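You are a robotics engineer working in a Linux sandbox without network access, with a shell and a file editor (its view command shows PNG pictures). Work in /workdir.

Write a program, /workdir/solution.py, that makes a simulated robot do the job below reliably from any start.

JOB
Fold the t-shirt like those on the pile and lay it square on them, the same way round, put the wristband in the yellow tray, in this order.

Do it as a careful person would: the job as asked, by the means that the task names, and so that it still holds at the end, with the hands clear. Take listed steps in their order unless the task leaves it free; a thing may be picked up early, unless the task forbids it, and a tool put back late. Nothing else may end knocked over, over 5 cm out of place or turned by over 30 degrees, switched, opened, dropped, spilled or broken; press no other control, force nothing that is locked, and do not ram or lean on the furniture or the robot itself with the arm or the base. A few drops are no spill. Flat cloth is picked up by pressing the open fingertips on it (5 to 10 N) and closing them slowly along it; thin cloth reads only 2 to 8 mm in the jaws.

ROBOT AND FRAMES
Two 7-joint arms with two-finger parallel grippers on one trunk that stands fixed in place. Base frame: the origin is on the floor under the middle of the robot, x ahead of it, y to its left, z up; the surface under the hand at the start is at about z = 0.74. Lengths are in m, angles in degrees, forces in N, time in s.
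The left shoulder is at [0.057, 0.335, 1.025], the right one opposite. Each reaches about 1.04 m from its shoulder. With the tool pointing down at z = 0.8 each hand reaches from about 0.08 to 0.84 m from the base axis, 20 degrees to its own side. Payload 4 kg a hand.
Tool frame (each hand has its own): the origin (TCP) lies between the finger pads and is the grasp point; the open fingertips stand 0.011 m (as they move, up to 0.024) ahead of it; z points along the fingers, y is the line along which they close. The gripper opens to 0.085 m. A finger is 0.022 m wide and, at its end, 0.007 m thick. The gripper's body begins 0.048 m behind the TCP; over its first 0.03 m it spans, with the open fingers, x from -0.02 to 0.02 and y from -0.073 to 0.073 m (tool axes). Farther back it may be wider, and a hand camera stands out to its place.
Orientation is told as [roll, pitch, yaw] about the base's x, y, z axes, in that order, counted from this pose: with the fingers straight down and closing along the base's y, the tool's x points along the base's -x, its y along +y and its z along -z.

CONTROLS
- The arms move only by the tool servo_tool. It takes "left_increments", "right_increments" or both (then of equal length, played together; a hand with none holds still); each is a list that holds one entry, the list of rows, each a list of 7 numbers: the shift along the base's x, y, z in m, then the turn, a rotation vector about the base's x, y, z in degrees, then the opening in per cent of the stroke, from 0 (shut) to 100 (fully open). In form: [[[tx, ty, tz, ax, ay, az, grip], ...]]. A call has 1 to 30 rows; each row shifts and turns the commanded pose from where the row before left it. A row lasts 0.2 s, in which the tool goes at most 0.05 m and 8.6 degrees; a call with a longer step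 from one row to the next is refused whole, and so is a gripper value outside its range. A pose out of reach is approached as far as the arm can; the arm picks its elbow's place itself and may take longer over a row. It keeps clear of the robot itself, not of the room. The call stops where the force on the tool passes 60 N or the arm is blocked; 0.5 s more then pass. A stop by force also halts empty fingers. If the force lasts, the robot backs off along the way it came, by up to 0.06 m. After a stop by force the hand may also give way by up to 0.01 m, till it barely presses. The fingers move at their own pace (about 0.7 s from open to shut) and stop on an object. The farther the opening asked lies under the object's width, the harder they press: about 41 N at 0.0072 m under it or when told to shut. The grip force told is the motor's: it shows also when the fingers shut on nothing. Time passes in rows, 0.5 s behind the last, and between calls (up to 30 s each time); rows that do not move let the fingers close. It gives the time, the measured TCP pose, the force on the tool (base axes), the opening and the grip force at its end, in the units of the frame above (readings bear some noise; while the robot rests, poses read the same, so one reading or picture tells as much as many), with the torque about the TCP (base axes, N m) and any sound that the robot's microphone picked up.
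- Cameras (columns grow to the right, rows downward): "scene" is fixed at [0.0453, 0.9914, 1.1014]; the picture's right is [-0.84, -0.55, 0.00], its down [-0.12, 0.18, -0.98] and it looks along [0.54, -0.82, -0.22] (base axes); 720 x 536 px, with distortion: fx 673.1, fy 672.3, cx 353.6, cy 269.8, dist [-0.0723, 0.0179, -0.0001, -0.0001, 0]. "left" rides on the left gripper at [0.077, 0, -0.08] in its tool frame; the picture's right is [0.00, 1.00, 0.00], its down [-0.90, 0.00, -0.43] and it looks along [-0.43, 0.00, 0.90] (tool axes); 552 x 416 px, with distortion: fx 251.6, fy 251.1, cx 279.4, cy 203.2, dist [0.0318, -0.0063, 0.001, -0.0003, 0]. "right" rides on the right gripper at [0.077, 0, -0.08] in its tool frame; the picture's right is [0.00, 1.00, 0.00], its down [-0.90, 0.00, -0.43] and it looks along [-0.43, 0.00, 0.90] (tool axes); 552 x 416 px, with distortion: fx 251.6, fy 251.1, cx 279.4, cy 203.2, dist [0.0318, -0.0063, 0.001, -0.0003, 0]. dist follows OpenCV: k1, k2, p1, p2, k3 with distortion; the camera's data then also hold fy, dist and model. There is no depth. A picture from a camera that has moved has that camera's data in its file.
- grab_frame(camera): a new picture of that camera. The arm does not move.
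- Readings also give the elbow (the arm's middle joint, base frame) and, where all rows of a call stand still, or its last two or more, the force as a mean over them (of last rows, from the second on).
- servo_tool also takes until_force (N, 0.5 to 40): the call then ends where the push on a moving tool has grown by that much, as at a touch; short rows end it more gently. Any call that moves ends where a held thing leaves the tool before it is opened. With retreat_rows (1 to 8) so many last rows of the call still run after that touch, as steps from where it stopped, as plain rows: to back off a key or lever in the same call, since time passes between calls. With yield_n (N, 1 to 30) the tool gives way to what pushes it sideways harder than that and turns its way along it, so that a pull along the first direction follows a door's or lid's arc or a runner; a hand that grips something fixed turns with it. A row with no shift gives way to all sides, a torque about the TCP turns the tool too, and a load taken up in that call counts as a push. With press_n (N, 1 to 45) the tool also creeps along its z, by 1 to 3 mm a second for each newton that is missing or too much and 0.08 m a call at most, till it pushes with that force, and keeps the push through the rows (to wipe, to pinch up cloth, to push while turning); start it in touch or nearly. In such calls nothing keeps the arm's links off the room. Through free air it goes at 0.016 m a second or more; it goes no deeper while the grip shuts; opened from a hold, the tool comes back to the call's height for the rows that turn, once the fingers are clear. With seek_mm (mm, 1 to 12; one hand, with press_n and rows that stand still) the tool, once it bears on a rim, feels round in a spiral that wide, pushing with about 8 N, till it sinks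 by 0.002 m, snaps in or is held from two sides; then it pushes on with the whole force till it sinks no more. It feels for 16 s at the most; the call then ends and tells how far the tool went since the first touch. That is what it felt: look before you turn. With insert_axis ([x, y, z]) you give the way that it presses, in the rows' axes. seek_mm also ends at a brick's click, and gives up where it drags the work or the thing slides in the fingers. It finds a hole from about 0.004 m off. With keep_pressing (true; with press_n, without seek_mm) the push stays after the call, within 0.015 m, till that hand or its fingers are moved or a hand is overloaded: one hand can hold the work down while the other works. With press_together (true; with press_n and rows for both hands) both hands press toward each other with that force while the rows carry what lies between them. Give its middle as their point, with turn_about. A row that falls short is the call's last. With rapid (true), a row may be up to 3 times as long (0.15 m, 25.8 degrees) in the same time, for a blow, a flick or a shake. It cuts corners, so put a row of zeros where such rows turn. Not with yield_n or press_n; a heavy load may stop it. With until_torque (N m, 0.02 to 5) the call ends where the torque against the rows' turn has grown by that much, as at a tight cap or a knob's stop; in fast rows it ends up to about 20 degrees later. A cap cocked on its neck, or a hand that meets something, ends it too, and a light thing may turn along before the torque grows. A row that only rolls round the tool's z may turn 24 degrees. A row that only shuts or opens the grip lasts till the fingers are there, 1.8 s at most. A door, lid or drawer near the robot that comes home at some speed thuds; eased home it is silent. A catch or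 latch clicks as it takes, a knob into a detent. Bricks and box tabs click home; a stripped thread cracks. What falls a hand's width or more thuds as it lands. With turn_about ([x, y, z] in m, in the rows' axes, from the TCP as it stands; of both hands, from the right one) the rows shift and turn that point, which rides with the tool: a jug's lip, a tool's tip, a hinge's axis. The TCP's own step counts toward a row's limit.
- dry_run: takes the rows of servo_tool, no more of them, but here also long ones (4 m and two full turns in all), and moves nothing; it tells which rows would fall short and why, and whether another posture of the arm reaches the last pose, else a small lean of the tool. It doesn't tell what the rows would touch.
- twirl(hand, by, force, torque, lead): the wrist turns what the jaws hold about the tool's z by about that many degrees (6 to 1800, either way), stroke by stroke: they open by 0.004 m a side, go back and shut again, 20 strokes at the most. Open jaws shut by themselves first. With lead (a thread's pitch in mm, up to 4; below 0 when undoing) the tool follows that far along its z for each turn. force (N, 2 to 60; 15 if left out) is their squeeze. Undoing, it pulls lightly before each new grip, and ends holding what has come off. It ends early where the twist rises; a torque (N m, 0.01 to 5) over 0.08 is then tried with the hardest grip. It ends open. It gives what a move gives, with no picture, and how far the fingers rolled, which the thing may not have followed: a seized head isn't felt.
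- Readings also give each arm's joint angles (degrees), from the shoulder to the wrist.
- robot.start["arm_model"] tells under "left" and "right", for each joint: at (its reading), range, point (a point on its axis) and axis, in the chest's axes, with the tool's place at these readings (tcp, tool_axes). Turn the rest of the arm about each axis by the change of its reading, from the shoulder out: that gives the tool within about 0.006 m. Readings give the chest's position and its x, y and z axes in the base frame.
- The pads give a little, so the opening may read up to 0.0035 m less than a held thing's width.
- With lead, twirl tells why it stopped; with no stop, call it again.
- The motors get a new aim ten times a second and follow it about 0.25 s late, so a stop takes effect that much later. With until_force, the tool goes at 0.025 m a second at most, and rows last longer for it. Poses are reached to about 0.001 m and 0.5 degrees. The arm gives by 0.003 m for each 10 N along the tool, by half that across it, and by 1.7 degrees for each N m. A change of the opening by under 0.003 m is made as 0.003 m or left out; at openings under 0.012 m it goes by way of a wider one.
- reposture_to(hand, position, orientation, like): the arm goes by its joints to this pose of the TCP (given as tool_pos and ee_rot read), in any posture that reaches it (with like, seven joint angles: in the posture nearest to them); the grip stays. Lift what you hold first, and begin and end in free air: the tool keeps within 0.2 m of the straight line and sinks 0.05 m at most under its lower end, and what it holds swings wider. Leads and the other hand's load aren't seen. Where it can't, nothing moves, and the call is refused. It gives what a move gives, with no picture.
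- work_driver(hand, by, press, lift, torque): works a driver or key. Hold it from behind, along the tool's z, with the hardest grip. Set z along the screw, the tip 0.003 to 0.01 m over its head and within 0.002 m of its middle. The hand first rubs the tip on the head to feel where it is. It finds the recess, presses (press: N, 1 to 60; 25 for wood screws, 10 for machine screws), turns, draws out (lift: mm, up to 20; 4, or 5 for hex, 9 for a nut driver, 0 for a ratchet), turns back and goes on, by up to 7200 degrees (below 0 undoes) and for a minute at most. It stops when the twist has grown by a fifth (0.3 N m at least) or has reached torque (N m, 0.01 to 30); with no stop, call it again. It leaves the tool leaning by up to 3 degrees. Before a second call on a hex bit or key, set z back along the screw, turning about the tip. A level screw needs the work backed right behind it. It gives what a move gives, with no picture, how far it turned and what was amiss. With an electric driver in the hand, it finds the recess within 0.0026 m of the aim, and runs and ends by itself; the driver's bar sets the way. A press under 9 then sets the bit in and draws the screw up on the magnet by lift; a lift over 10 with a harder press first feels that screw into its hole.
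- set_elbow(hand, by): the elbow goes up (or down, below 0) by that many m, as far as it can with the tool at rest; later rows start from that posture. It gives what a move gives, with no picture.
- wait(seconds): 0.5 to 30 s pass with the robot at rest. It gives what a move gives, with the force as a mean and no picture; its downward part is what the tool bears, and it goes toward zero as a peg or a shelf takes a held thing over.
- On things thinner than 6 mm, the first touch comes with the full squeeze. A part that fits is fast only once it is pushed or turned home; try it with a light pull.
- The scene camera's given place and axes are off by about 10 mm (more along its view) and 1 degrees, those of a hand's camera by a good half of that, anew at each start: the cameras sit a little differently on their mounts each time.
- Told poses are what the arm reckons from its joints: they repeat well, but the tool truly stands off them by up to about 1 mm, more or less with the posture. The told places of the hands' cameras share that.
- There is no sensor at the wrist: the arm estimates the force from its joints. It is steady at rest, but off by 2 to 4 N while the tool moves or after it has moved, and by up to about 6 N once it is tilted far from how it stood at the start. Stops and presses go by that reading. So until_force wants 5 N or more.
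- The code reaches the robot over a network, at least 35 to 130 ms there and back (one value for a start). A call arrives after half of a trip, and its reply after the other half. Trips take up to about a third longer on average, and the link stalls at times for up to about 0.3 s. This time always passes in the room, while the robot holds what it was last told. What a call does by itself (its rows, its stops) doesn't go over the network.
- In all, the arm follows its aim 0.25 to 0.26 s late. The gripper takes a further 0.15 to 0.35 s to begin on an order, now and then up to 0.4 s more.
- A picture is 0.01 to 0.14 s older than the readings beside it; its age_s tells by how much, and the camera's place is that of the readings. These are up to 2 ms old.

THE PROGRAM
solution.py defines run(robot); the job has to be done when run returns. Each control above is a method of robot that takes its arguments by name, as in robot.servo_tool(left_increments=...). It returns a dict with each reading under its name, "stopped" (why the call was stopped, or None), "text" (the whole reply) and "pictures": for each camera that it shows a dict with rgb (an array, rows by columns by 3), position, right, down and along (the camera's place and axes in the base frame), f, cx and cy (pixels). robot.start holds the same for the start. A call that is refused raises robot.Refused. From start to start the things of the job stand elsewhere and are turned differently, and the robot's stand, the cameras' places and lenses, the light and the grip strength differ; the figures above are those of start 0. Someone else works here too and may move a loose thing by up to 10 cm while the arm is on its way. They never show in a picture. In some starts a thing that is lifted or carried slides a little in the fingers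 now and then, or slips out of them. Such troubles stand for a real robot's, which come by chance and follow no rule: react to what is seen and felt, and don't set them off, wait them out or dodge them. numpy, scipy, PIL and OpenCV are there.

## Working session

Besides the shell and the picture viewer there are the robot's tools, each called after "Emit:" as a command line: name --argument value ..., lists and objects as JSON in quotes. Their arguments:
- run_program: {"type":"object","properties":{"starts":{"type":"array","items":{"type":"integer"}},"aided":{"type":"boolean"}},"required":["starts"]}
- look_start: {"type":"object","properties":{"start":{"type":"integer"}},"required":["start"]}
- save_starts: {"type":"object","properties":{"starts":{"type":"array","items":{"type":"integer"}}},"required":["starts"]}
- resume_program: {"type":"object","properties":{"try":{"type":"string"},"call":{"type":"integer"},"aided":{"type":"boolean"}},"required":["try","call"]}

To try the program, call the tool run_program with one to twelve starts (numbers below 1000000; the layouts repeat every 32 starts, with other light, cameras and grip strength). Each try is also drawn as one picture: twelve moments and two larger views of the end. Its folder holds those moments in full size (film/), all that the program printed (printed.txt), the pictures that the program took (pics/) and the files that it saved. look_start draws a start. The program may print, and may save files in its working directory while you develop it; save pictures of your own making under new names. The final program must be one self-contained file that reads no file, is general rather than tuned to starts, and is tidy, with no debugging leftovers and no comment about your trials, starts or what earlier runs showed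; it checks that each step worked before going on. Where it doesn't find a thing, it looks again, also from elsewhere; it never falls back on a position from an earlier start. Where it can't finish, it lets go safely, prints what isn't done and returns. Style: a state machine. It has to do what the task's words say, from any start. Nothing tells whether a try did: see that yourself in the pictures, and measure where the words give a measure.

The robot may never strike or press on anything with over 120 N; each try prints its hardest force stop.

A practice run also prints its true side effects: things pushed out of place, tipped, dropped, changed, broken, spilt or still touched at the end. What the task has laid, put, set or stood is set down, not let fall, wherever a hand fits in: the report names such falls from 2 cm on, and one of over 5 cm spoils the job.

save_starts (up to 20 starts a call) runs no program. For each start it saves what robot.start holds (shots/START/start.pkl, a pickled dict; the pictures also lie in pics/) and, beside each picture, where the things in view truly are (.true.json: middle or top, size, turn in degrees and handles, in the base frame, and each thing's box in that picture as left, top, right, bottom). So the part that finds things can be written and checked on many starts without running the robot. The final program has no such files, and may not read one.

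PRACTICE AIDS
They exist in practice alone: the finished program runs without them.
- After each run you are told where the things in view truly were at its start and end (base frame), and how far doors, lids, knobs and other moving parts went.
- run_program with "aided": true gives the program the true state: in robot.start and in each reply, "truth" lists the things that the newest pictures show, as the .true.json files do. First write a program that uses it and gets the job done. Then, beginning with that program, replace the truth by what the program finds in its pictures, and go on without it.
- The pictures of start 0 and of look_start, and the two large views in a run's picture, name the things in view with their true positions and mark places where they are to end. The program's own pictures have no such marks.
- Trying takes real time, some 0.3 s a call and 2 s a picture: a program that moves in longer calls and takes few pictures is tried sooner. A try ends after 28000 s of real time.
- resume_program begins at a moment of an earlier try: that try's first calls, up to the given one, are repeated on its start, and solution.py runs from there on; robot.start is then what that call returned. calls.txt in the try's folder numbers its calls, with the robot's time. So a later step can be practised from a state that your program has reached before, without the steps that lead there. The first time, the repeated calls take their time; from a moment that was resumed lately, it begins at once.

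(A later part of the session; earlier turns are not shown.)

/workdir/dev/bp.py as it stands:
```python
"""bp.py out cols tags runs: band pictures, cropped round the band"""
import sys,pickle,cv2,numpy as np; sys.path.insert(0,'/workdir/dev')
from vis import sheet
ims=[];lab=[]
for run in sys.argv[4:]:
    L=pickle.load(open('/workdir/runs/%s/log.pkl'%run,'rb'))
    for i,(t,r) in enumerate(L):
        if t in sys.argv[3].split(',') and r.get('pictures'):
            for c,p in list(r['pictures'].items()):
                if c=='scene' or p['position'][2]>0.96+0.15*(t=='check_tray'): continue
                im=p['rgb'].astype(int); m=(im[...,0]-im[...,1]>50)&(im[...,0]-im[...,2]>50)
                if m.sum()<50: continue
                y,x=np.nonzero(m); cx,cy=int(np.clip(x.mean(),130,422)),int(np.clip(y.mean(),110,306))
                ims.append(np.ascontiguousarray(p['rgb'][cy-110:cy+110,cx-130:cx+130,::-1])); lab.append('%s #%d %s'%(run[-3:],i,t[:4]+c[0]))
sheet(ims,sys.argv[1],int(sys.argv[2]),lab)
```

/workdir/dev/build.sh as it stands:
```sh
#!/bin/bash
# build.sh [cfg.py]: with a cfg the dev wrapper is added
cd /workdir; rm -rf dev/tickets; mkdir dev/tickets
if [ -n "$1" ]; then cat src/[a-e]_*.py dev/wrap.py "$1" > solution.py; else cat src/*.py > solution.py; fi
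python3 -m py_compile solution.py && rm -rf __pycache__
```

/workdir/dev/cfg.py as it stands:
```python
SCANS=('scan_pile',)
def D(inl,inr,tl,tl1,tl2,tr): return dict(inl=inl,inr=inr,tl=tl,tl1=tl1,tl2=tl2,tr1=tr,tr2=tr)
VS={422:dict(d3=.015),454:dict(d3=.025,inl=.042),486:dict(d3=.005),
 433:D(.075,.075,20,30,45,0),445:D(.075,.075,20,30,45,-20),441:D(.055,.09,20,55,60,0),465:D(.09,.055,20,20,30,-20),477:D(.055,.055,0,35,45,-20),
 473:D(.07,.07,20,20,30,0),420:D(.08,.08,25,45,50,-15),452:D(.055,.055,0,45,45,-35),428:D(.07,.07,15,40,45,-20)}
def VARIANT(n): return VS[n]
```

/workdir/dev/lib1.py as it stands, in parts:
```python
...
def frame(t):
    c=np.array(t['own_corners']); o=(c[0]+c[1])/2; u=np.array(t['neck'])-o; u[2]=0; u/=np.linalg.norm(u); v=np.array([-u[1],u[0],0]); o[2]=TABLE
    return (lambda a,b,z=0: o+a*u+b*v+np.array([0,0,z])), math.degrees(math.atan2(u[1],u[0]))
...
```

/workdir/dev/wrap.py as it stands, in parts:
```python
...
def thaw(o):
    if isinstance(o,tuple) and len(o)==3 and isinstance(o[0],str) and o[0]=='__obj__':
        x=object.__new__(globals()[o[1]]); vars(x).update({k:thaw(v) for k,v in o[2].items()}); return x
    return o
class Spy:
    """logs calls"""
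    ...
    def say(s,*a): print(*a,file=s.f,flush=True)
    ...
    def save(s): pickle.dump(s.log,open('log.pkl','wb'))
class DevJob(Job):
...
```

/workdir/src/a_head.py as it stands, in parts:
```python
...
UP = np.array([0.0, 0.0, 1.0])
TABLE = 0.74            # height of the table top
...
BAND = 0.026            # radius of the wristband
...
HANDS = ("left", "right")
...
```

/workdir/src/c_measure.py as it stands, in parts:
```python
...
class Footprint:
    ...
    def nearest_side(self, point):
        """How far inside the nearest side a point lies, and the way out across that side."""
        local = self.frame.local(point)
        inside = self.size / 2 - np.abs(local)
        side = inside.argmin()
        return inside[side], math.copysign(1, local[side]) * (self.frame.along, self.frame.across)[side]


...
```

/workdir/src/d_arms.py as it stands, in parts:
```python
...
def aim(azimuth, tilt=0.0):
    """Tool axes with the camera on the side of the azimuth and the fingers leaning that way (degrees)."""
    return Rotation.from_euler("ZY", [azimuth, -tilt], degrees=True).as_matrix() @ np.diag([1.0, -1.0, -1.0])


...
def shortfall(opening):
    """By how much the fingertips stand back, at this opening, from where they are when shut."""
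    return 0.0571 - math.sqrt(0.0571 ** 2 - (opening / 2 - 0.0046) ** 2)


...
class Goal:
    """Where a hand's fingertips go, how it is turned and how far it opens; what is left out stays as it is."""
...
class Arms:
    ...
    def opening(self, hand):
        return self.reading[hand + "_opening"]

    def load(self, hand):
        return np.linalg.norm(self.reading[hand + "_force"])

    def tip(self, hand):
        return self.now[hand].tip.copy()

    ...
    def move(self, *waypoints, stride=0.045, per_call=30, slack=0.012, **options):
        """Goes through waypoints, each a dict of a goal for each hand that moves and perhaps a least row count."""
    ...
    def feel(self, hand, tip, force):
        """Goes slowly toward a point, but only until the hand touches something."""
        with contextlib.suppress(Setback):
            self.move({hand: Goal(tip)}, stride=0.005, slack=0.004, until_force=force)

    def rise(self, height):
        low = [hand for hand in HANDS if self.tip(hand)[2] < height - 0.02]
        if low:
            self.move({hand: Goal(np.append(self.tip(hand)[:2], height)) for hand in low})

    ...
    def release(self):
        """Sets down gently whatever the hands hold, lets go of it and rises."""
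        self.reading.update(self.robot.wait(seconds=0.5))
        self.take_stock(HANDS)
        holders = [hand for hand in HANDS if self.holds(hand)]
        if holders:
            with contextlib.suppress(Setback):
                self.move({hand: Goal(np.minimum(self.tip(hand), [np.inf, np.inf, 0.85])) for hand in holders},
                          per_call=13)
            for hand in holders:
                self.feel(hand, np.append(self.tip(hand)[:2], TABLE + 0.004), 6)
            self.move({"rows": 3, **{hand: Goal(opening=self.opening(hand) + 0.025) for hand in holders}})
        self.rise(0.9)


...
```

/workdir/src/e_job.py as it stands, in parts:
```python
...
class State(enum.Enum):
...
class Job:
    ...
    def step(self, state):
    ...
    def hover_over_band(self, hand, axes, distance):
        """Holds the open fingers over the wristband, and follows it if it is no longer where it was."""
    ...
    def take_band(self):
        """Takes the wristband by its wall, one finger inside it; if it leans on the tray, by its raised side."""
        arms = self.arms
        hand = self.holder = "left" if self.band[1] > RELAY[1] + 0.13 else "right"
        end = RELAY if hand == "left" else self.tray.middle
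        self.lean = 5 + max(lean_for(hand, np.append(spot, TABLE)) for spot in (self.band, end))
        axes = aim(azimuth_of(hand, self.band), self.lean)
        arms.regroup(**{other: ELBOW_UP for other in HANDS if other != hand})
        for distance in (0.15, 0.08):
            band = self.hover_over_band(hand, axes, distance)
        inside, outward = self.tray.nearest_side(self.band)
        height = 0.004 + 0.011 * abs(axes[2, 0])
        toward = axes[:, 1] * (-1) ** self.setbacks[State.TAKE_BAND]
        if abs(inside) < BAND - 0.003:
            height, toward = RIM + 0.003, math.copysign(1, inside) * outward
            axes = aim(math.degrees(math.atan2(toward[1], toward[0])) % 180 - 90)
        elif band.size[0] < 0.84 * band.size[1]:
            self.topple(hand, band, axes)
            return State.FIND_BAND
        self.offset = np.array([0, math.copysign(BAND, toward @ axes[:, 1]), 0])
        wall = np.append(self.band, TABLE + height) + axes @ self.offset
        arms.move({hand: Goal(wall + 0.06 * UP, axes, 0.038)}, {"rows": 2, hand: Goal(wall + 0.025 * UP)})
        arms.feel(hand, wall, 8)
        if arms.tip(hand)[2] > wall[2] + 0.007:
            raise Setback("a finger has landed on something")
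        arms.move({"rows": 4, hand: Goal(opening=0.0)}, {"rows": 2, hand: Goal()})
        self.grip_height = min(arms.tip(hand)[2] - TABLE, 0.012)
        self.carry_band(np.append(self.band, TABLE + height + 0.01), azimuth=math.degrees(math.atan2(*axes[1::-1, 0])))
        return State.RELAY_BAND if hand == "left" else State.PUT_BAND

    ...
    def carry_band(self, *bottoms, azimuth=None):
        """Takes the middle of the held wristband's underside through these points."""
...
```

Emit:
run_program --starts '[422,454,486,433,445,441,465,477,473,420,452,428]'

```text
start 422: the program ran to its end; ended at 266 s after 167 calls; force stops 0; side effects: none; picture: runs/023_start422/film.png
truly, at the start (base frame, m): blue antistatic t-shirt middle [0.65, -0.03, 0.742], its own corners (two of the hem, then the upper outer ends) [[0.283, -0.279, 0.742], [0.283, 0.219, 0.741], [0.833, 0.332, 0.742], [0.832, -0.392, 0.741]], the middle of its top edge [0.963, -0.03, 0.742], 100% lying open; wristband middle [0.684, 0.442, 0.75], turned 74.0 degrees; yellow tray top [0.745, -0.51, 0.744], turned -90.0 degrees; folded blue t-shirt middle [0.477, -0.568, 0.769], turned -87.0 degrees
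truly, at the end (base frame, m): blue antistatic t-shirt middle [0.468, -0.572, 0.792], its own corners (two of the hem, then the upper outer ends) [[0.619, -0.528, 0.787], [0.661, -0.651, 0.783], [0.557, -0.575, 0.785], [0.563, -0.574, 0.8]], the middle of its top edge [0.619, -0.563, 0.787], 26% lying open; wristband middle [0.749, -0.508, 0.754], turned -7.0 degrees; yellow tray top [0.745, -0.51, 0.744], turned -90.0 degrees
Setback in TAKE_BAND: the wristband is not in the fingers
The job is done.

start 454: the program ran to its end; ended at 239 s after 145 calls; force stops 0; side effects: none; picture: runs/023_start454/film.png
truly, at the start (base frame, m): blue antistatic t-shirt middle [0.65, -0.03, 0.742], its own corners (two of the hem, then the upper outer ends) [[0.283, -0.279, 0.742], [0.283, 0.219, 0.741], [0.833, 0.332, 0.742], [0.832, -0.392, 0.741]], the middle of its top edge [0.963, -0.03, 0.742], 100% lying open; wristband middle [0.684, 0.442, 0.75], turned 74.0 degrees; yellow tray top [0.745, -0.51, 0.744], turned -90.0 degrees; folded blue t-shirt middle [0.477, -0.568, 0.769], turned -87.0 degrees; folded blue t-shirt middle [0.493, -0.572, 0.749], turned -89.0 degrees
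truly, at the end (base frame, m): blue antistatic t-shirt middle [0.47, -0.573, 0.791], its own corners (two of the hem, then the upper outer ends) [[0.625, -0.508, 0.787], [0.657, -0.661, 0.783], [0.547, -0.585, 0.784], [0.569, -0.579, 0.793]], the middle of its top edge [0.634, -0.557, 0.783], 27% lying open; wristband middle [0.746, -0.512, 0.754], turned 5.0 degrees; yellow tray top [0.745, -0.51, 0.744], turned -90.0 degrees
The job is done.

start 486: the program ran to its end; ended at 263 s after 165 calls; force stops 0; side effects: none; picture: runs/023_start486/film.png
truly, at the start (base frame, m): blue antistatic t-shirt middle [0.65, -0.03, 0.742], its own corners (two of the hem, then the upper outer ends) [[0.283, -0.279, 0.742], [0.283, 0.219, 0.741], [0.833, 0.332, 0.742], [0.832, -0.392, 0.741]], the middle of its top edge [0.963, -0.03, 0.742], 100% lying open; wristband middle [0.684, 0.442, 0.75], turned 74.0 degrees; yellow tray top [0.745, -0.51, 0.744], turned -90.0 degrees; folded blue t-shirt middle [0.477, -0.568, 0.769], turned -87.0 degrees; folded blue t-shirt middle [0.493, -0.572, 0.749], turned -89.0 degrees
truly, at the end (base frame, m): blue antistatic t-shirt middle [0.473, -0.574, 0.791], its own corners (two of the hem, then the upper outer ends) [[0.625, -0.509, 0.788], [0.661, -0.669, 0.783], [0.544, -0.585, 0.784], [0.568, -0.599, 0.793]], the middle of its top edge [0.637, -0.577, 0.785], 28% lying open; wristband middle [0.749, -0.508, 0.754], turned -9.0 degrees; yellow tray top [0.745, -0.51, 0.744], turned -90.0 degrees
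Setback in TAKE_BAND: the wristband is not in the fingers
The job is done.

start 433: the program ran to its end; ended at 237 s after 145 calls; force stops 0; side effects: none; picture: runs/023_start433/film.png
truly, at the start (base frame, m): blue antistatic t-shirt middle [0.566, 0.114, 0.741], its own corners (two of the hem, then the upper outer ends) [[0.214, -0.115, 0.702], [0.216, 0.377, 0.725], [0.764, 0.468, 0.741], [0.731, -0.256, 0.741]], the middle of its top edge [0.878, 0.1, 0.742], 100% lying open; wristband middle [0.691, 0.598, 0.75], turned 48.0 degrees; yellow tray top [0.695, -0.41, 0.744], turned -90.0 degrees; folded blue t-shirt middle [0.42, -0.442, 0.769], turned -89.0 degrees; folded blue t-shirt middle [0.438, -0.449, 0.749], turned -92.0 degrees; yellow tray middle [0.695, -0.41, 0.752], turned -90.0 degrees
truly, at the end (base frame, m): blue antistatic t-shirt middle [0.405, -0.452, 0.793], its own corners (two of the hem, then the upper outer ends) [[0.566, -0.377, 0.782], [0.59, -0.54, 0.78], [0.47, -0.463, 0.787], [0.491, -0.491, 0.8]], the middle of its top edge [0.571, -0.463, 0.781], 26% lying open; wristband middle [0.694, -0.411, 0.754], turned -30.0 degrees; yellow tray top [0.695, -0.41, 0.744], turned -90.0 degrees; folded blue t-shirt middle [0.42, -0.442, 0.769], turned -89.0 degrees; folded blue t-shirt middle [0.438, -0.449, 0.749], turned -92.0 degrees
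The job is done.

start 445: the program ran to its end; ended at 259 s after 166 calls; force stops 0; side effects: none; picture: runs/023_start445/film.png
truly, at the start (base frame, m): blue antistatic t-shirt middle [0.588, 0.189, 0.742], its own corners (two of the hem, then the upper outer ends) [[0.221, -0.054, 0.732], [0.225, 0.443, 0.74], [0.776, 0.548, 0.742], [0.763, -0.175, 0.741]], the middle of its top edge [0.901, 0.184, 0.742], 100% lying open; wristband middle [0.629, 0.682, 0.75], turned 34.0 degrees; yellow tray top [0.695, -0.36, 0.744], turned -90.0 degrees; folded blue t-shirt middle [0.427, -0.416, 0.769], turned -89.0 degrees
truly, at the end (base frame, m): blue antistatic t-shirt middle [0.417, -0.416, 0.797], its own corners (two of the hem, then the upper outer ends) [[0.529, -0.38, 0.784], [0.585, -0.455, 0.781], [0.493, -0.433, 0.789], [0.508, -0.445, 0.813]], the middle of its top edge [0.583, -0.389, 0.784], 24% lying open; wristband middle [0.696, -0.362, 0.754], turned -94.0 degrees; yellow tray top [0.695, -0.36, 0.744], turned -90.0 degrees; folded blue t-shirt middle [0.427, -0.416, 0.769], turned -89.0 degrees; folded blue t-shirt middle [0.445, -0.423, 0.749], turned -91.0 degrees; yellow tray middle [0.695, -0.36, 0.752], turned -90.0 degrees
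Setback in TAKE_BAND: the wristband is not in the fingers
The job is done.

start 441: the program ran to its end; ended at 245 s after 145 calls; force stops 0; side effects: none; picture: runs/023_start441/film.png
truly, at the start (base frame, m): blue antistatic t-shirt middle [0.539, 0.206, 0.742], its own corners (two of the hem, then the upper outer ends) [[0.181, -0.055, 0.742], [0.168, 0.441, 0.731], [0.705, 0.571, 0.752], [0.733, -0.148, 0.741]], the middle of its top edge [0.852, 0.218, 0.742], 100% lying open; wristband middle [0.711, 0.605, 0.75], turned -44.0 degrees; yellow tray top [0.645, -0.31, 0.744], turned -90.0 degrees; yellow tray middle [0.645, -0.31, 0.752], turned -90.0 degrees; folded blue t-shirt middle [0.377, -0.366, 0.769], turned -89.0 degrees; folded blue t-shirt middle [0.395, -0.373, 0.749], turned -91.0 degrees
truly, at the end (base frame, m): blue antistatic t-shirt middle [0.366, -0.369, 0.792], its own corners (two of the hem, then the upper outer ends) [[0.525, -0.289, 0.792], [0.536, -0.418, 0.782], [0.424, -0.374, 0.789], [0.476, -0.388, 0.798]], the middle of its top edge [0.532, -0.381, 0.781], 26% lying open; wristband middle [0.645, -0.311, 0.754], turned -124.0 degrees; yellow tray top [0.645, -0.31, 0.744], turned -90.0 degrees; folded blue t-shirt middle [0.377, -0.366, 0.769], turned -89.0 degrees; yellow tray middle [0.645, -0.31, 0.752], turned -90.0 degrees; folded blue t-shirt middle [0.395, -0.373, 0.749], turned -91.0 degrees
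The job is done.

start 465: the program ran to its end; ended at 235 s after 144 calls; force stops 0; side effects: none; picture: runs/023_start465/film.png
truly, at the start (base frame, m): blue antistatic t-shirt middle [0.566, 0.114, 0.741], its own corners (two of the hem, then the upper outer ends) [[0.214, -0.115, 0.702], [0.216, 0.377, 0.725], [0.764, 0.468, 0.741], [0.731, -0.256, 0.741]], the middle of its top edge [0.878, 0.1, 0.742], 100% lying open; wristband middle [0.691, 0.598, 0.75], turned 48.0 degrees; yellow tray top [0.695, -0.41, 0.744], turned -90.0 degrees; folded blue t-shirt middle [0.42, -0.442, 0.769], turned -89.0 degrees; yellow tray middle [0.695, -0.41, 0.752], turned -90.0 degrees; folded blue t-shirt middle [0.438, -0.449, 0.749], turned -92.0 degrees
truly, at the end (base frame, m): blue antistatic t-shirt middle [0.408, -0.44, 0.796], its own corners (two of the hem, then the upper outer ends) [[0.565, -0.395, 0.79], [0.595, -0.485, 0.786], [0.456, -0.419, 0.801], [0.498, -0.477, 0.796]], the middle of its top edge [0.574, -0.473, 0.801], 24% lying open; wristband middle [0.696, -0.41, 0.754], turned -35.0 degrees; yellow tray top [0.695, -0.41, 0.744], turned -90.0 degrees; folded blue t-shirt middle [0.42, -0.442, 0.769], turned -89.0 degrees; folded blue t-shirt middle [0.438, -0.449, 0.749], turned -92.0 degrees
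The job is done.

start 477: the program ran to its end; ended at 273 s after 167 calls; force stops 0; side effects: none; picture: runs/023_start477/film.png
truly, at the start (base frame, m): blue antistatic t-shirt middle [0.588, 0.189, 0.742], its own corners (two of the hem, then the upper outer ends) [[0.221, -0.054, 0.732], [0.225, 0.443, 0.74], [0.776, 0.548, 0.742], [0.763, -0.175, 0.741]], the middle of its top edge [0.901, 0.184, 0.742], 100% lying open; wristband middle [0.629, 0.682, 0.75], turned 34.0 degrees; yellow tray top [0.695, -0.36, 0.744], turned -90.0 degrees
truly, at the end (base frame, m): blue antistatic t-shirt middle [0.418, -0.42, 0.793], its own corners (two of the hem, then the upper outer ends) [[0.567, -0.364, 0.789], [0.613, -0.507, 0.786], [0.491, -0.431, 0.788], [0.517, -0.434, 0.796]], the middle of its top edge [0.579, -0.431, 0.786], 27% lying open; wristband middle [0.695, -0.362, 0.754], turned -55.0 degrees; yellow tray top [0.695, -0.36, 0.744], turned -90.0 degrees; folded blue t-shirt middle [0.427, -0.416, 0.769], turned -89.0 degrees; folded blue t-shirt middle [0.445, -0.423, 0.749], turned -91.0 degrees; yellow tray middle [0.695, -0.36, 0.752], turned -90.0 degrees
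Setback in PUT_BAND: a move was stopped: stopped in row 4 (right hand): the held thing left the tool; the commanded pose is now the measured one
The job is done.

start 473: the program ran to its end; ended at 260 s after 165 calls; force stops 0; side effects: none; picture: runs/023_start473/film.png
truly, at the start (base frame, m): blue antistatic t-shirt middle [0.539, 0.206, 0.742], its own corners (two of the hem, then the upper outer ends) [[0.181, -0.055, 0.742], [0.168, 0.441, 0.731], [0.705, 0.571, 0.752], [0.733, -0.148, 0.741]], the middle of its top edge [0.852, 0.218, 0.742], 100% lying open; wristband middle [0.711, 0.605, 0.75], turned -44.0 degrees; yellow tray top [0.645, -0.31, 0.744], turned -90.0 degrees; folded blue t-shirt middle [0.377, -0.366, 0.769], turned -89.0 degrees; folded blue t-shirt middle [0.395, -0.373, 0.749], turned -91.0 degrees; yellow tray middle [0.645, -0.31, 0.752], turned -90.0 degrees
truly, at the end (base frame, m): blue antistatic t-shirt middle [0.367, -0.371, 0.791], its own corners (two of the hem, then the upper outer ends) [[0.533, -0.307, 0.787], [0.545, -0.436, 0.783], [0.433, -0.379, 0.784], [0.461, -0.404, 0.789]], the middle of its top edge [0.535, -0.385, 0.783], 27% lying open; wristband middle [0.645, -0.309, 0.754], turned -141.0 degrees; yellow tray top [0.645, -0.31, 0.744], turned -90.0 degrees; folded blue t-shirt middle [0.377, -0.366, 0.769], turned -89.0 degrees; yellow tray middle [0.645, -0.31, 0.752], turned -90.0 degrees; folded blue t-shirt middle [0.395, -0.373, 0.749], turned -91.0 degrees
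Setback in TAKE_BAND: the wristband is not in the fingers
The job is done.

start 420: the program ran to its end; ended at 236 s after 146 calls; force stops 0; side effects: none; picture: runs/023_start420/film.png
truly, at the start (base frame, m): blue antistatic t-shirt middle [0.56, 0.155, 0.741], its own corners (two of the hem, then the upper outer ends) [[0.213, -0.075, 0.697], [0.217, 0.414, 0.716], [0.756, 0.51, 0.741], [0.727, -0.214, 0.741]], the middle of its top edge [0.872, 0.143, 0.742], 100% lying open; wristband middle [0.468, 0.57, 0.75], turned -70.0 degrees; yellow tray top [0.695, -0.36, 0.744], turned -90.0 degrees; folded blue t-shirt middle [0.429, -0.406, 0.769], turned -87.0 degrees; yellow tray middle [0.695, -0.36, 0.752], turned -90.0 degrees; folded blue t-shirt middle [0.446, -0.41, 0.749], turned -90.0 degrees
truly, at the end (base frame, m): blue antistatic t-shirt middle [0.42, -0.401, 0.796], its own corners (two of the hem, then the upper outer ends) [[0.563, -0.341, 0.787], [0.59, -0.413, 0.784], [0.48, -0.408, 0.806], [0.51, -0.445, 0.81]], the middle of its top edge [0.586, -0.403, 0.789], 24% lying open; wristband middle [0.696, -0.359, 0.754], turned -151.0 degrees; folded blue t-shirt middle [0.429, -0.406, 0.769], turned -87.0 degrees; folded blue t-shirt middle [0.446, -0.41, 0.749], turned -90.0 degrees; yellow tray middle [0.695, -0.36, 0.752], turned -90.0 degrees
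The job is done.

start 452: the program ran to its end; ended at 262 s after 168 calls; force stops 0; side effects: none; picture: runs/023_start452/film.png
truly, at the start (base frame, m): blue antistatic t-shirt middle [0.56, 0.155, 0.741], its own corners (two of the hem, then the upper outer ends) [[0.213, -0.075, 0.697], [0.217, 0.414, 0.716], [0.756, 0.51, 0.741], [0.727, -0.214, 0.741]], the middle of its top edge [0.872, 0.143, 0.742], 100% lying open; wristband middle [0.468, 0.57, 0.75], turned -70.0 degrees; yellow tray top [0.695, -0.36, 0.744], turned -90.0 degrees; folded blue t-shirt middle [0.429, -0.406, 0.769], turned -87.0 degrees
truly, at the end (base frame, m): blue antistatic t-shirt middle [0.42, -0.408, 0.795], its own corners (two of the hem, then the upper outer ends) [[0.576, -0.347, 0.788], [0.594, -0.491, 0.794], [0.498, -0.429, 0.785], [0.509, -0.409, 0.808]], the middle of its top edge [0.576, -0.396, 0.782], 26% lying open; wristband middle [0.696, -0.36, 0.754], turned -149.0 degrees; yellow tray top [0.695, -0.36, 0.744], turned -90.0 degrees; folded blue t-shirt middle [0.429, -0.406, 0.769], turned -87.0 degrees; folded blue t-shirt middle [0.446, -0.41, 0.749], turned -90.0 degrees; yellow tray middle [0.695, -0.36, 0.752], turned -90.0 degrees
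Setback in PUT_BAND: a move was stopped: stopped in row 4 (right hand): the held thing left the tool; the commanded pose is now the measured one
The job is done.

start 428: the program ran to its end; ended at 239 s after 145 calls; force stops 0; side effects: none; picture: runs/023_start428/film.png
truly, at the start (base frame, m): blue antistatic t-shirt middle [0.6, 0.17, 0.742], its own corners (two of the hem, then the upper outer ends) [[0.233, -0.079, 0.742], [0.233, 0.419, 0.741], [0.783, 0.532, 0.742], [0.782, -0.192, 0.741]], the middle of its top edge [0.913, 0.17, 0.742], 100% lying open; wristband middle [0.617, 0.714, 0.75], turned 97.0 degrees; yellow tray top [0.695, -0.31, 0.744], turned -90.0 degrees; folded blue t-shirt middle [0.426, -0.344, 0.769], turned -89.0 degrees
truly, at the end (base frame, m): blue antistatic t-shirt middle [0.416, -0.341, 0.796], its own corners (two of the hem, then the upper outer ends) [[0.57, -0.314, 0.788], [0.58, -0.355, 0.791], [0.466, -0.356, 0.81], [0.516, -0.342, 0.816]], the middle of its top edge [0.576, -0.351, 0.799], 24% lying open; wristband middle [0.696, -0.308, 0.754], turned 4.0 degrees; yellow tray top [0.695, -0.31, 0.744], turned -90.0 degrees; folded blue t-shirt middle [0.426, -0.344, 0.769], turned -89.0 degrees; folded blue t-shirt middle [0.444, -0.351, 0.749], turned -92.0 degrees; yellow tray middle [0.695, -0.31, 0.752], turned -90.0 degrees
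The job is done.
```

```bash
cd /workdir; python3 dev/tab.py $(for s in 422 454 486 433 445 441 465 477 473 420 452 428; do echo 023_start$s; done) | cut -d'|' -f1,2,3,4,5; python3 dev/hm.py view/hm.png scan_pile $(for s in 422 454 486 433 445 441; do echo 023_start$s; done) >/dev/null; python3 dev/hm.py view/hm2.png scan_pile $(for s in 465 477 473 420 452 428; do echo 023_start$s; done) > /dev/null; python3 -c "
import cv2,numpy as np
cv2.imwrite('view/hm.png',np.vstack([cv2.imread('view/hm.png'),cv2.imread('view/hm2.png')]))"; grep -hE 'stopped|out of reach|short' runs/023_*/trace.txt | grep -v 'changed by as much' | cut -c1-200
```

```text
422  turnR 134 123 122 | strip L 136 133 132 R 137 127 122 W 273 260 255 | pile L 131 136 145 R 136 139 154 W 266 274 299 | o 6.3 6.6 | u  -5   3
454  turnR 135 123 118 | strip L 134 132 133 R 137 130 119 W 271 261 253 | pile L 131 132 142 R 135 140 153 W 266 273 295 | o 6.4 6.8 | u  -3  -2
486  turnR 142 122 116 | strip L 138 132 131 R 139 131 124 W 277 263 255 | pile L 133 136 153 R 138 149 159 W 272 284 313 | o 6.7 7.2 | u   3   3
433  turnR 136 126 127 | strip L 139 131 135 R 137 129 118 W 277 260 253 | pile L 132 134 138 R 134 142 148 W 266 276 286 | o 6.0 8.4 | u  -6  -6
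445  turnR 149 129 113 | strip L 140 131 128 R 141 131 121 W 281 262 249 | pile L 131 132 138 R 133 132 141 W 264 264 278 | o 7.8 6.3 | u  -1   4
441  turnR 136 126 119 | strip L 141 131 132 R 140 130 123 W 280 261 255 | pile L 133 133 160 R 135 132 140 W 268 264 300 | o 8.3 7.2 | u -12   0
465  turnR 134 126 121 | strip L 141 120 137 R 133 126 110 W 274 247 247 | pile L 133 133 139 R 134 131 139 W 266 264 278 | o 7.2 6.5 | u  -3   1
477  turnR 143 129 126 | strip L 145 135 131 R 140 133 124 W 285 268 255 | pile L 133 134 144 R 133 144 153 W 267 278 297 | o 6.3 6.7 | u  -6   8
473  turnR 137 124 126 | strip L 137 133 134 R 139 131 124 W 276 264 258 | pile L 133 132 142 R 134 142 147 W 266 274 288 | o 6.4 6.8 | u  -9   4
420  turnR 131 125 128 | strip L 143 124 142 R 133 128 112 W 276 253 254 | pile L 132 133 148 R 133 132 141 W 265 265 288 | o 6.4 7.3 | u  -5   2
452  turnR 146 131 127 | strip L 148 133 137 R 146 134 120 W 294 267 257 | pile L 136 140 160 R 132 134 140 W 268 274 300 | o 6.8 8.1 | u  -4   0
428  turnR 130 126 119 | strip L 137 129 132 R 139 130 119 W 276 259 251 | pile L 133 133 137 R 132 132 140 W 264 264 276 | o 7.2 7.6 | u  -1  -2
#137/137 put_band n=8 t=221.2 wall=1144 stopped in row 4 (right hand): the held thing left the tool; the commanded pose is now the measured one 
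#136/136 put_band n=8 t=231.0 wall=1334 stopped in row 4 (right hand): the held thing left the tool; the commanded pose is now the measured one 
```

View /workdir/view/hm.png

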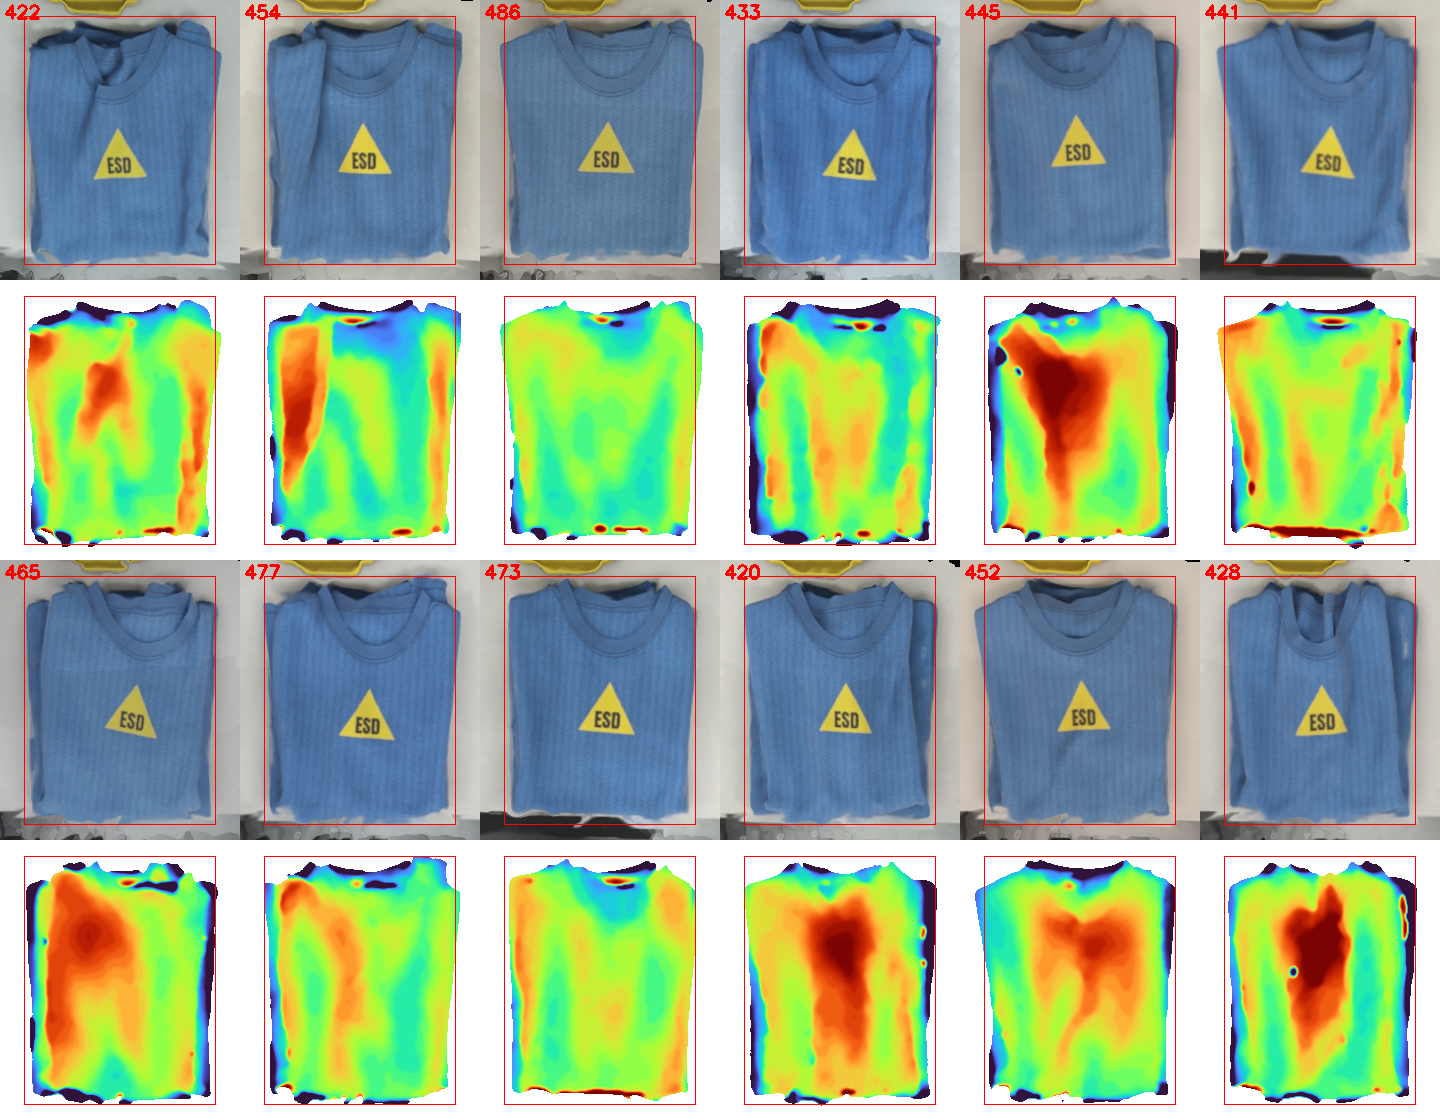

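```bash
cd /workdir; python3 - <<'EOF'
import pickle,numpy as np,glob,math
from scipy.spatial.transform import Rotation as R
for run in sorted(glob.glob('/workdir/runs/021_*'))+['/workdir/runs/023_start%d'%s for s in(422,454,486,473)]:
    L=pickle.load(open(run+'/log.pkl','rb')); o=[]
    for t,r in L:
        if t=='stack' and 0.001<r.get('left_opening',0)<.015:
            z=(R.from_euler('xyz',r['left_ee_rot'],degrees=True).as_matrix()@np.diag([-1,1,-1]))[:,2]
            o.append('%.0f/%.0f'%(math.degrees(math.atan2(-z[1],-z[2])),math.degrees(math.asin(z[0]))))
    print(run[-3:],'L%d'%(int(run[-3:])%32),' '.join(o))
EOF
for s in 422 445 473; do echo "--- $s"; grep -B14 -m1 'TAKE_BAND -> FIND_BAND' runs/023_start$s/trace.txt | paste -s | sed 's/\t     / /g; s/\t/\n/g' | sed -E 's/ wall=[0-9]+//; s/; the commanded pose[^[]*( [lr] \[)/\1/; s/\[[ 0-9-]+\]$//; s/ +/ /g' | cut -c1-190; done; for s in 452 477; do echo "--- $s"; grep -B8 -m1 'PUT_BAND -> FIND_BAND' runs/023_start$s/trace.txt | paste -s | sed 's/\t     / /g; s/\t/\n/g' | sed -E 's/ wall=[0-9]+//; s/; the commanded pose[^[]*( [lr] \[)/\1/; s/\[[ 0-9-]+\]$//; s/ +/ /g' | cut -c1-190; done; python3 dev/bp.py view/b.png 7 take_band,put_band 023_start422 023_start445 023_start473 023_start452
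```

```text
384 L0 1/0 1/-0 2/2 62/31 59/30 30/1
386 L2 20/-0 20/-1 20/-1 42/13 66/26 64/25 30/1
387 L3 20/-1 20/-1 23/3 71/33 68/31 30/1
388 L4 0/-0 -0/-0 2/3 42/26 40/24 30/2
390 L6 1/0 1/-0 8/12 31/23 55/31 96/37 97/38 96/37 79/37 77/37 76/37
396 L12 21/-0 20/-0 20/-1 39/18 37/17 30/1
397 L13 0/1 0/0 10/15 60/34 57/33 30/2
401 L17 20/-1 20/-1 20/-1 50/23 47/21 30/1
405 L21 1/0 1/0 2/3 35/20 74/33 76/33 72/32 31/1 30/1
409 L25 0/0 0/0 0/0 34/19 32/18 30/1
413 L29 21/-1 20/-1 20/-1 47/22 45/21 30/1
414 L30 20/-0 20/-1 20/-1 46/17 79/31 75/30 30/1
422 L6 0/0 -0/0 8/12 39/26 78/35 80/35 76/34 32/3 31/2
454 L6 0/0 0/-0 8/12 37/24 78/35 73/34 30/2
486 L6 0/0 0/-0 8/11 37/23 77/34 73/33 31/2
473 L25 20/-1 20/-1 20/-1 39/15 37/14 30/1
--- 422
#116/116 take_band n=5 t=191.4 l [0.6691, 0.4407, 0.9136] F [-1.3, -2.3, -0.5] o 0.0851 0.1 
#118/118 take_band n=2 t=192.7 l [0.6718, 0.4415, 0.8437] F [-0.7, -1.0, 1.2] o 0.0851 0.0 
#120/120 take_band n=3 t=194.6 l [0.6839, 0.4176, 0.7943] F [-2.8, -1.4, -0.7] o 0.0374 0.0 
#121/121 take_band n=5 t=196.2 l [0.684, 0.418, 0.7691] F [-1.0, 0.7, 2.1] o 0.0374 0.0 
#122/122 take_band n=6 t=198.8 l [0.6839, 0.4173, 0.7693] F [-0.1, 0.9, -0.2] o 0.0 25.5 
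#123/123 take_band n=1 t=199.5 l [0.6838, 0.4172, 0.7838] F [0.5, -1.7, 0.9] o 0.0 25.7 
#125/125 take_band n=4 t=201.9 l [0.6834, 0.4173, 0.9247] F [0.2, 0.3, -0.5] o 0.0 25.7 
== TAKE_BAND -> FIND_BAND call 125 stray 0.0000 top 0.7797 0.8052
--- 445
#114/114 take_band n=5 t=183.9 l [0.6151, 0.6723, 0.9135] F [0.0, 1.7, -0.4] o 0.0851 0.1 
#116/116 take_band n=2 t=185.8 l [0.6205, 0.6737, 0.8445] F [-0.5, 2.5, -0.3] o 0.0851 0.1 
#118/118 take_band n=3 t=187.7 l [0.6389, 0.6545, 0.7942] F [-0.4, 0.8, -0.5] o 0.0385 0.1 
#119/119 take_band n=5 t=189.3 l [0.6392, 0.6548, 0.7695] F [-1.4, 2.8, 1.1] o 0.0385 0.1 
#120/120 take_band n=6 t=191.9 l [0.639, 0.6547, 0.7693] F [-1.6, 2.6, 1.2] o 0.0 32.1 
#121/121 take_band n=1 t=192.6 l [0.6381, 0.6544, 0.7838] F [-0.8, 2.6, -0.3] o 0.0 32.5 
#123/123 take_band n=4 t=195.1 l [0.639, 0.6544, 0.9243] F [1.3, 1.3, -0.3] o 0.0 32.2 
== TAKE_BAND -> FIND_BAND call 123 stray 0.0000 top 0.7790 0.8199
--- 473
#114/114 take_band n=5 t=184.4 l [0.6929, 0.5987, 0.9134] F [-1.7, -1.0, 1.5] o 0.0852 0.2 
#116/116 take_band n=2 t=185.8 l [0.6982, 0.5998, 0.8441] F [-0.8, -1.0, 0.5] o 0.0852 0.1 
#118/118 take_band n=3 t=187.7 l [0.7175, 0.5796, 0.795] F [-0.2, -0.6, 1.7] o 0.038 0.0 
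#119/119 take_band n=5 t=189.2 l [0.7171, 0.5799, 0.7698] F [-0.6, -0.9, 2.1] o 0.038 0.1 
#120/120 take_band n=6 t=191.9 l [0.717, 0.5799, 0.77] F [-0.6, -0.9, 2.1] o 0.0 19.9 
#121/121 take_band n=1 t=192.9 l [0.7176, 0.5793, 0.7844] F [-0.8, -0.2, 0.9] o 0.0 20.8 
#123/123 take_band n=4 t=195.3 l [0.717, 0.5795, 0.9249] F [-0.4, 0.1, -0.4] o 0.0 20.8 
== TAKE_BAND -> FIND_BAND call 123 stray 0.0000 top 0.7778 0.8083
--- 452
 r [0.5692, -0.0239, 0.7861] F [1.0, -0.8, -0.2] o 0.0036 16.7 
== TAKE_BAND -> PUT_BAND call 135 stray 0.0000 top 0.7700 0.8106
#136/136 put_band n=1 t=220.0 r [0.5693, -0.0246, 0.8065] F [1.7, 0.6, 1.5] o 0.0036 16.8 
#137/137 put_band n=8 t=221.2 stopped in row 4 (right hand): the held thing left the tool r [0.6231, -0.0969, 0.8067] F [1.8, 0.9, 1.6] o 0.0 17.1 
#139/139 put_band n=3 t=224.2 r [0.6232, -0.0969, 0.9233] F [1.1, 0.2, 0.1] o 0.0 16.8 
== PUT_BAND -> FIND_BAND call 139 stray 0.0000 top 0.7700 0.8106
--- 477
 r [0.5718, -0.0243, 0.7858] F [-0.1, -0.2, 0.8] o 0.0033 32.4 
== TAKE_BAND -> PUT_BAND call 134 stray 0.0000 top 0.7738 0.8073
#135/135 put_band n=1 t=229.7 r [0.5712, -0.0244, 0.8061] F [0.5, -1.8, 0.7] o 0.0033 32.0 
#136/136 put_band n=8 t=231.0 stopped in row 4 (right hand): the held thing left the tool r [0.6279, -0.1085, 0.807] F [1.4, 0.8, 0.3] o 0.0 29.6 
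#138/138 put_band n=3 t=233.4 r [0.6282, -0.1082, 0.9243] F [1.3, -0.8, -1.1] o 0.0 29.0 
== PUT_BAND -> FIND_BAND call 138 stray 0.0000 top 0.7738 0.8073
```

View /workdir/view/b.png

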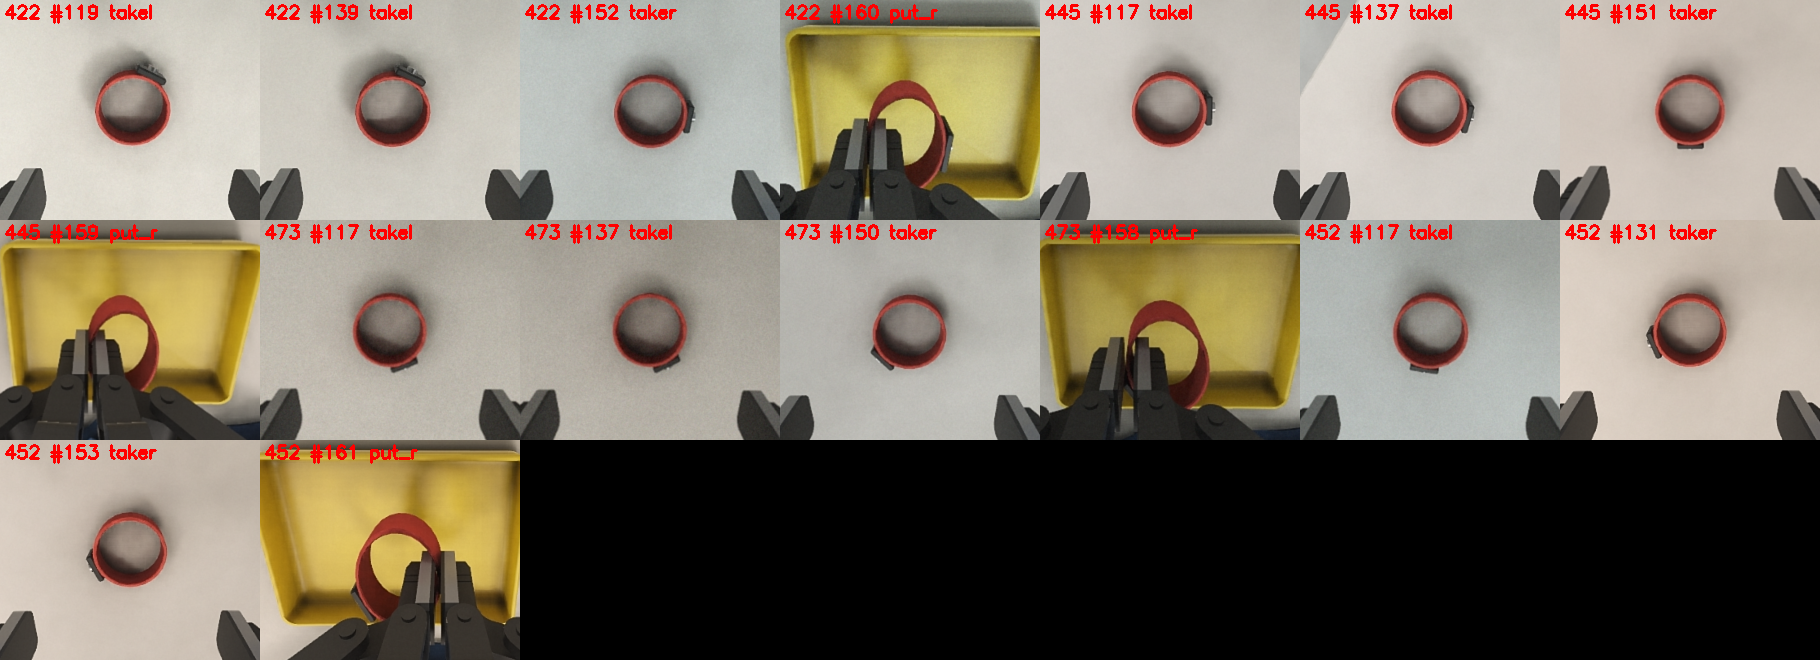

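```bash
cd /workdir && cat > dev/cfg_band.py <<'EOF'
def load(job,path):
    vars(job).update({k:thaw(v) for k,v in pickle.load(open(path,'rb')).items()})
def run(robot):
    spy=Spy(robot); job=DevJob(spy); load(job,'/workdir/runs/023_start422/state_find_band.pkl'); arms=job.arms; h='left'; spy.tag='take_band'
    def rd(): return '%.1f/%.0f'%(1000*arms.opening(h),arms.reading[h+'_finger_force'])
    def mv(*w,**k):
        try: arms.move(*w,**k); return ''
        except Setback as e: return '!'
    res=collections.defaultdict(list)
    try:
        for i in range(7):
            for name,ask,rows,outer,dz in(('base',0,4,0,0),('slow',0,12,0,0),('soft',.0012,6,0,0),('deep',0,4,0,-.003),('outer',.033,4,1,0)):
                axes=aim((10,25,-5,40,10,0,20)[i],(15,20,15,10,25,15,20)[i]); job.hover_over_band(h,axes,.08); b=job.band
                g=np.append(job.band,TABLE+.004+.011*abs(axes[2,0])+dz)+(shortfall(.055)*axes[:,2] if outer else axes[:,1]*BAND*(-1)**i)
                arms.move({h:Goal(g+.06*UP,axes,.085 if outer else .038)},{'rows':2,h:Goal(g+.025*UP)}); arms.feel(h,g,8)
                s=mv({'rows':rows,h:Goal(opening=ask)},{'rows':2,h:Goal()})+rd(); p=arms.tip(h)
                s+=' '+mv({h:Goal(p+.015*UP)})+rd(); arms.feel(h,p,6)
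                arms.move({'rows':3,h:Goal(opening=.075 if outer else .03)},{'rows':2,h:Goal()},{h:Goal(arms.tip(h)+.05*UP)}); res[name].append(s)
                spy.say(name,s,b)
    except Exception: print(traceback.format_exc()[-600:])
    for k,v in res.items(): print(k,' | '.join(v))
    print(job.band)
    try:
        for out in(-.012,.010):
            for st in (State.TAKE_BAND,State.RELAY_BAND,State.TAKE_BAND)[0 if out<0 else 2:]:
                while (nxt:=job.step(st)) is State.FIND_BAND: job.step(nxt)
            rim=job.tray.middle+[0,.075+out]; job.carry_band(np.append(job.band,TABLE+.036)); job.carry_band(np.append(rim,TABLE+.036),azimuth=0); arms.move({'rows':2,'right':Goal(opening=.03)},{'rows':3,'right':Goal()},{'right':Goal(arms.tip('right')+.1*UP)})
            st=State.FIND_BAND
            while st is not State.DONE: print(st.name,job.band.round(3),'%.3f'%job.tray.nearest_side(job.band)[0],end='; '); st=job.step(st)
            print(job.undone); job.undone['wristband']=''; job.band=job.tray.middle
    except Exception: print(traceback.format_exc()[-600:])
    spy.save()
EOF
python3 - <<'EOF'
def sub(path,a,b):
    s=open(path).read(); assert s.count(a)==1,(path,a,s.count(a)); open(path,'w').write(s.replace(a,b))
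sub('/workdir/src/d_arms.py','''            self.move({"rows": 3, **{hand: Goal(opening=self.opening(hand) + 0.025) for hand in holders}})
        self.rise(0.9)''','''        shut = [hand for hand in HANDS if hand in holders or self.opening(hand) < 0.01 and self.tip(hand)[2] < 0.85]
        if shut:
            self.move({"rows": 3, **{hand: Goal(opening=self.opening(hand) + 0.025) for hand in shut}})
        self.rise(0.9)''')
EOF
dev/build.sh dev/cfg_band.py; grep -n -A3 'FIND_BAND -> TAKE' runs/023_start422/trace.txt | head -5
```

```text
217:== FIND_BAND -> TAKE_BAND call 113 stray 0.0000 top 0.7797 0.8052
218-#114/114 take_band n=1 t=189.1 wall=1197  
219-     r [0.5008, -0.2507, 1.1239] F [1.3, -1.9, 0.7] o 0.0 23.5 [ -6  20 -25  69   9  92 -18]
220-#115/115 take_band n=1 t=189.8 wall=1198  
--
```

Emit:
resume_program --try "023_start422" --call 115

```text
start 422: the program ran to its end; ended at 783 s after 374 calls; force stops 0; side effects: none; picture: runs/024_start422/film.png
truly, at the start (base frame, m): blue antistatic t-shirt middle [0.65, -0.03, 0.742], its own corners (two of the hem, then the upper outer ends) [[0.283, -0.279, 0.742], [0.283, 0.219, 0.741], [0.833, 0.332, 0.742], [0.832, -0.392, 0.741]], the middle of its top edge [0.963, -0.03, 0.742], 100% lying open; wristband middle [0.684, 0.442, 0.75], turned 74.0 degrees; yellow tray top [0.745, -0.51, 0.744], turned -90.0 degrees; folded blue t-shirt middle [0.477, -0.568, 0.769], turned -87.0 degrees
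truly, at the end (base frame, m): blue antistatic t-shirt middle [0.468, -0.572, 0.792], its own corners (two of the hem, then the upper outer ends) [[0.619, -0.528, 0.787], [0.661, -0.651, 0.783], [0.557, -0.575, 0.785], [0.563, -0.574, 0.8]], the middle of its top edge [0.619, -0.563, 0.787], 26% lying open; wristband middle [0.751, -0.51, 0.754], turned 60.0 degrees; yellow tray top [0.745, -0.51, 0.744], turned -90.0 degrees; yellow tray middle [0.745, -0.51, 0.752], turned -90.0 degrees; folded blue t-shirt middle [0.477, -0.568, 0.769], turned -87.0 degrees; folded blue t-shirt middle [0.493, -0.572, 0.749], turned -89.0 degrees
base 0.0/24 0.0/24 | 3.5/29 3.5/29 | 3.2/29 3.2/28 | 3.2/28 3.2/28 | 3.8/29 3.5/28 | 3.5/28 3.5/29 | 3.5/29 3.5/29
slow 3.8/5 3.8/6 | 3.5/28 3.5/28 | 4.6/8 4.6/8 | 3.5/28 3.5/28 | 4.9/8 4.9/8 | 4.6/7 4.6/7 | 3.8/29 3.5/28
soft 3.5/29 3.5/29 | 3.5/29 3.5/29 | 3.5/29 3.5/28 | 3.2/28 3.2/28 | 3.5/29 3.5/29 | 3.5/29 3.5/28 | 3.5/29 3.5/28
deep 3.5/29 3.5/29 | 3.8/29 3.8/29 | 3.2/29 3.2/28 | 3.5/29 3.5/28 | 3.8/29 3.8/28 | 3.5/28 3.5/28 | 3.8/29 3.8/29
outer 38.8/18 38.8/18 | 38.5/18 38.5/17 | 39.2/18 39.2/17 | 42.0/25 41.6/25 | 38.8/18 38.8/17 | 38.5/17 38.5/17 | 38.8/17 38.8/17
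[0.66799998 0.36500001]
FIND_BAND [ 0.749 -0.445] 0.015; TAKE_BAND [ 0.755 -0.448] 0.018; PUT_BAND [ 0.745 -0.445] 0.015; CHECK_TRAY [ 0.749 -0.508] 0.051; {}
FIND_BAND [ 0.747 -0.423] -0.007; TAKE_BAND [ 0.748 -0.421] -0.007; PUT_BAND [ 0.739 -0.421] -0.007; CHECK_TRAY [ 0.749 -0.507] 0.052; {}
```

```bash
cd /workdir; sed -i 's/arms.move({"rows": 4, hand: Goal(opening=0.0)}, {"rows": 2, hand: Goal()})/arms.move({"rows": 10, hand: Goal(opening=0.0)}, {"rows": 2, hand: Goal()})/' src/e_job.py && cat > dev/cfg_band.py <<'EOF'
Tray=Footprint
def load(job,path):
    vars(job).update({k:thaw(v) for k,v in pickle.load(open(path,'rb')).items()})
def run(robot):
    spy=Spy(robot); job=DevJob(spy); load(job,'/workdir/runs/021_start409/state_stack.pkl'); job.tray.middle=job.tray.frame.origin; job.band=np.array([.635,.3165])
    try:
        st=State.FIND_BAND
        while st is not State.DONE: print(st.name,job.band.round(3),end='; '); st=job.step(st)
        print(job.undone)
    except Exception: print(traceback.format_exc()[-600:])
    spy.save()
EOF
dev/build.sh dev/cfg_band.py
```

```text
(no output)
```

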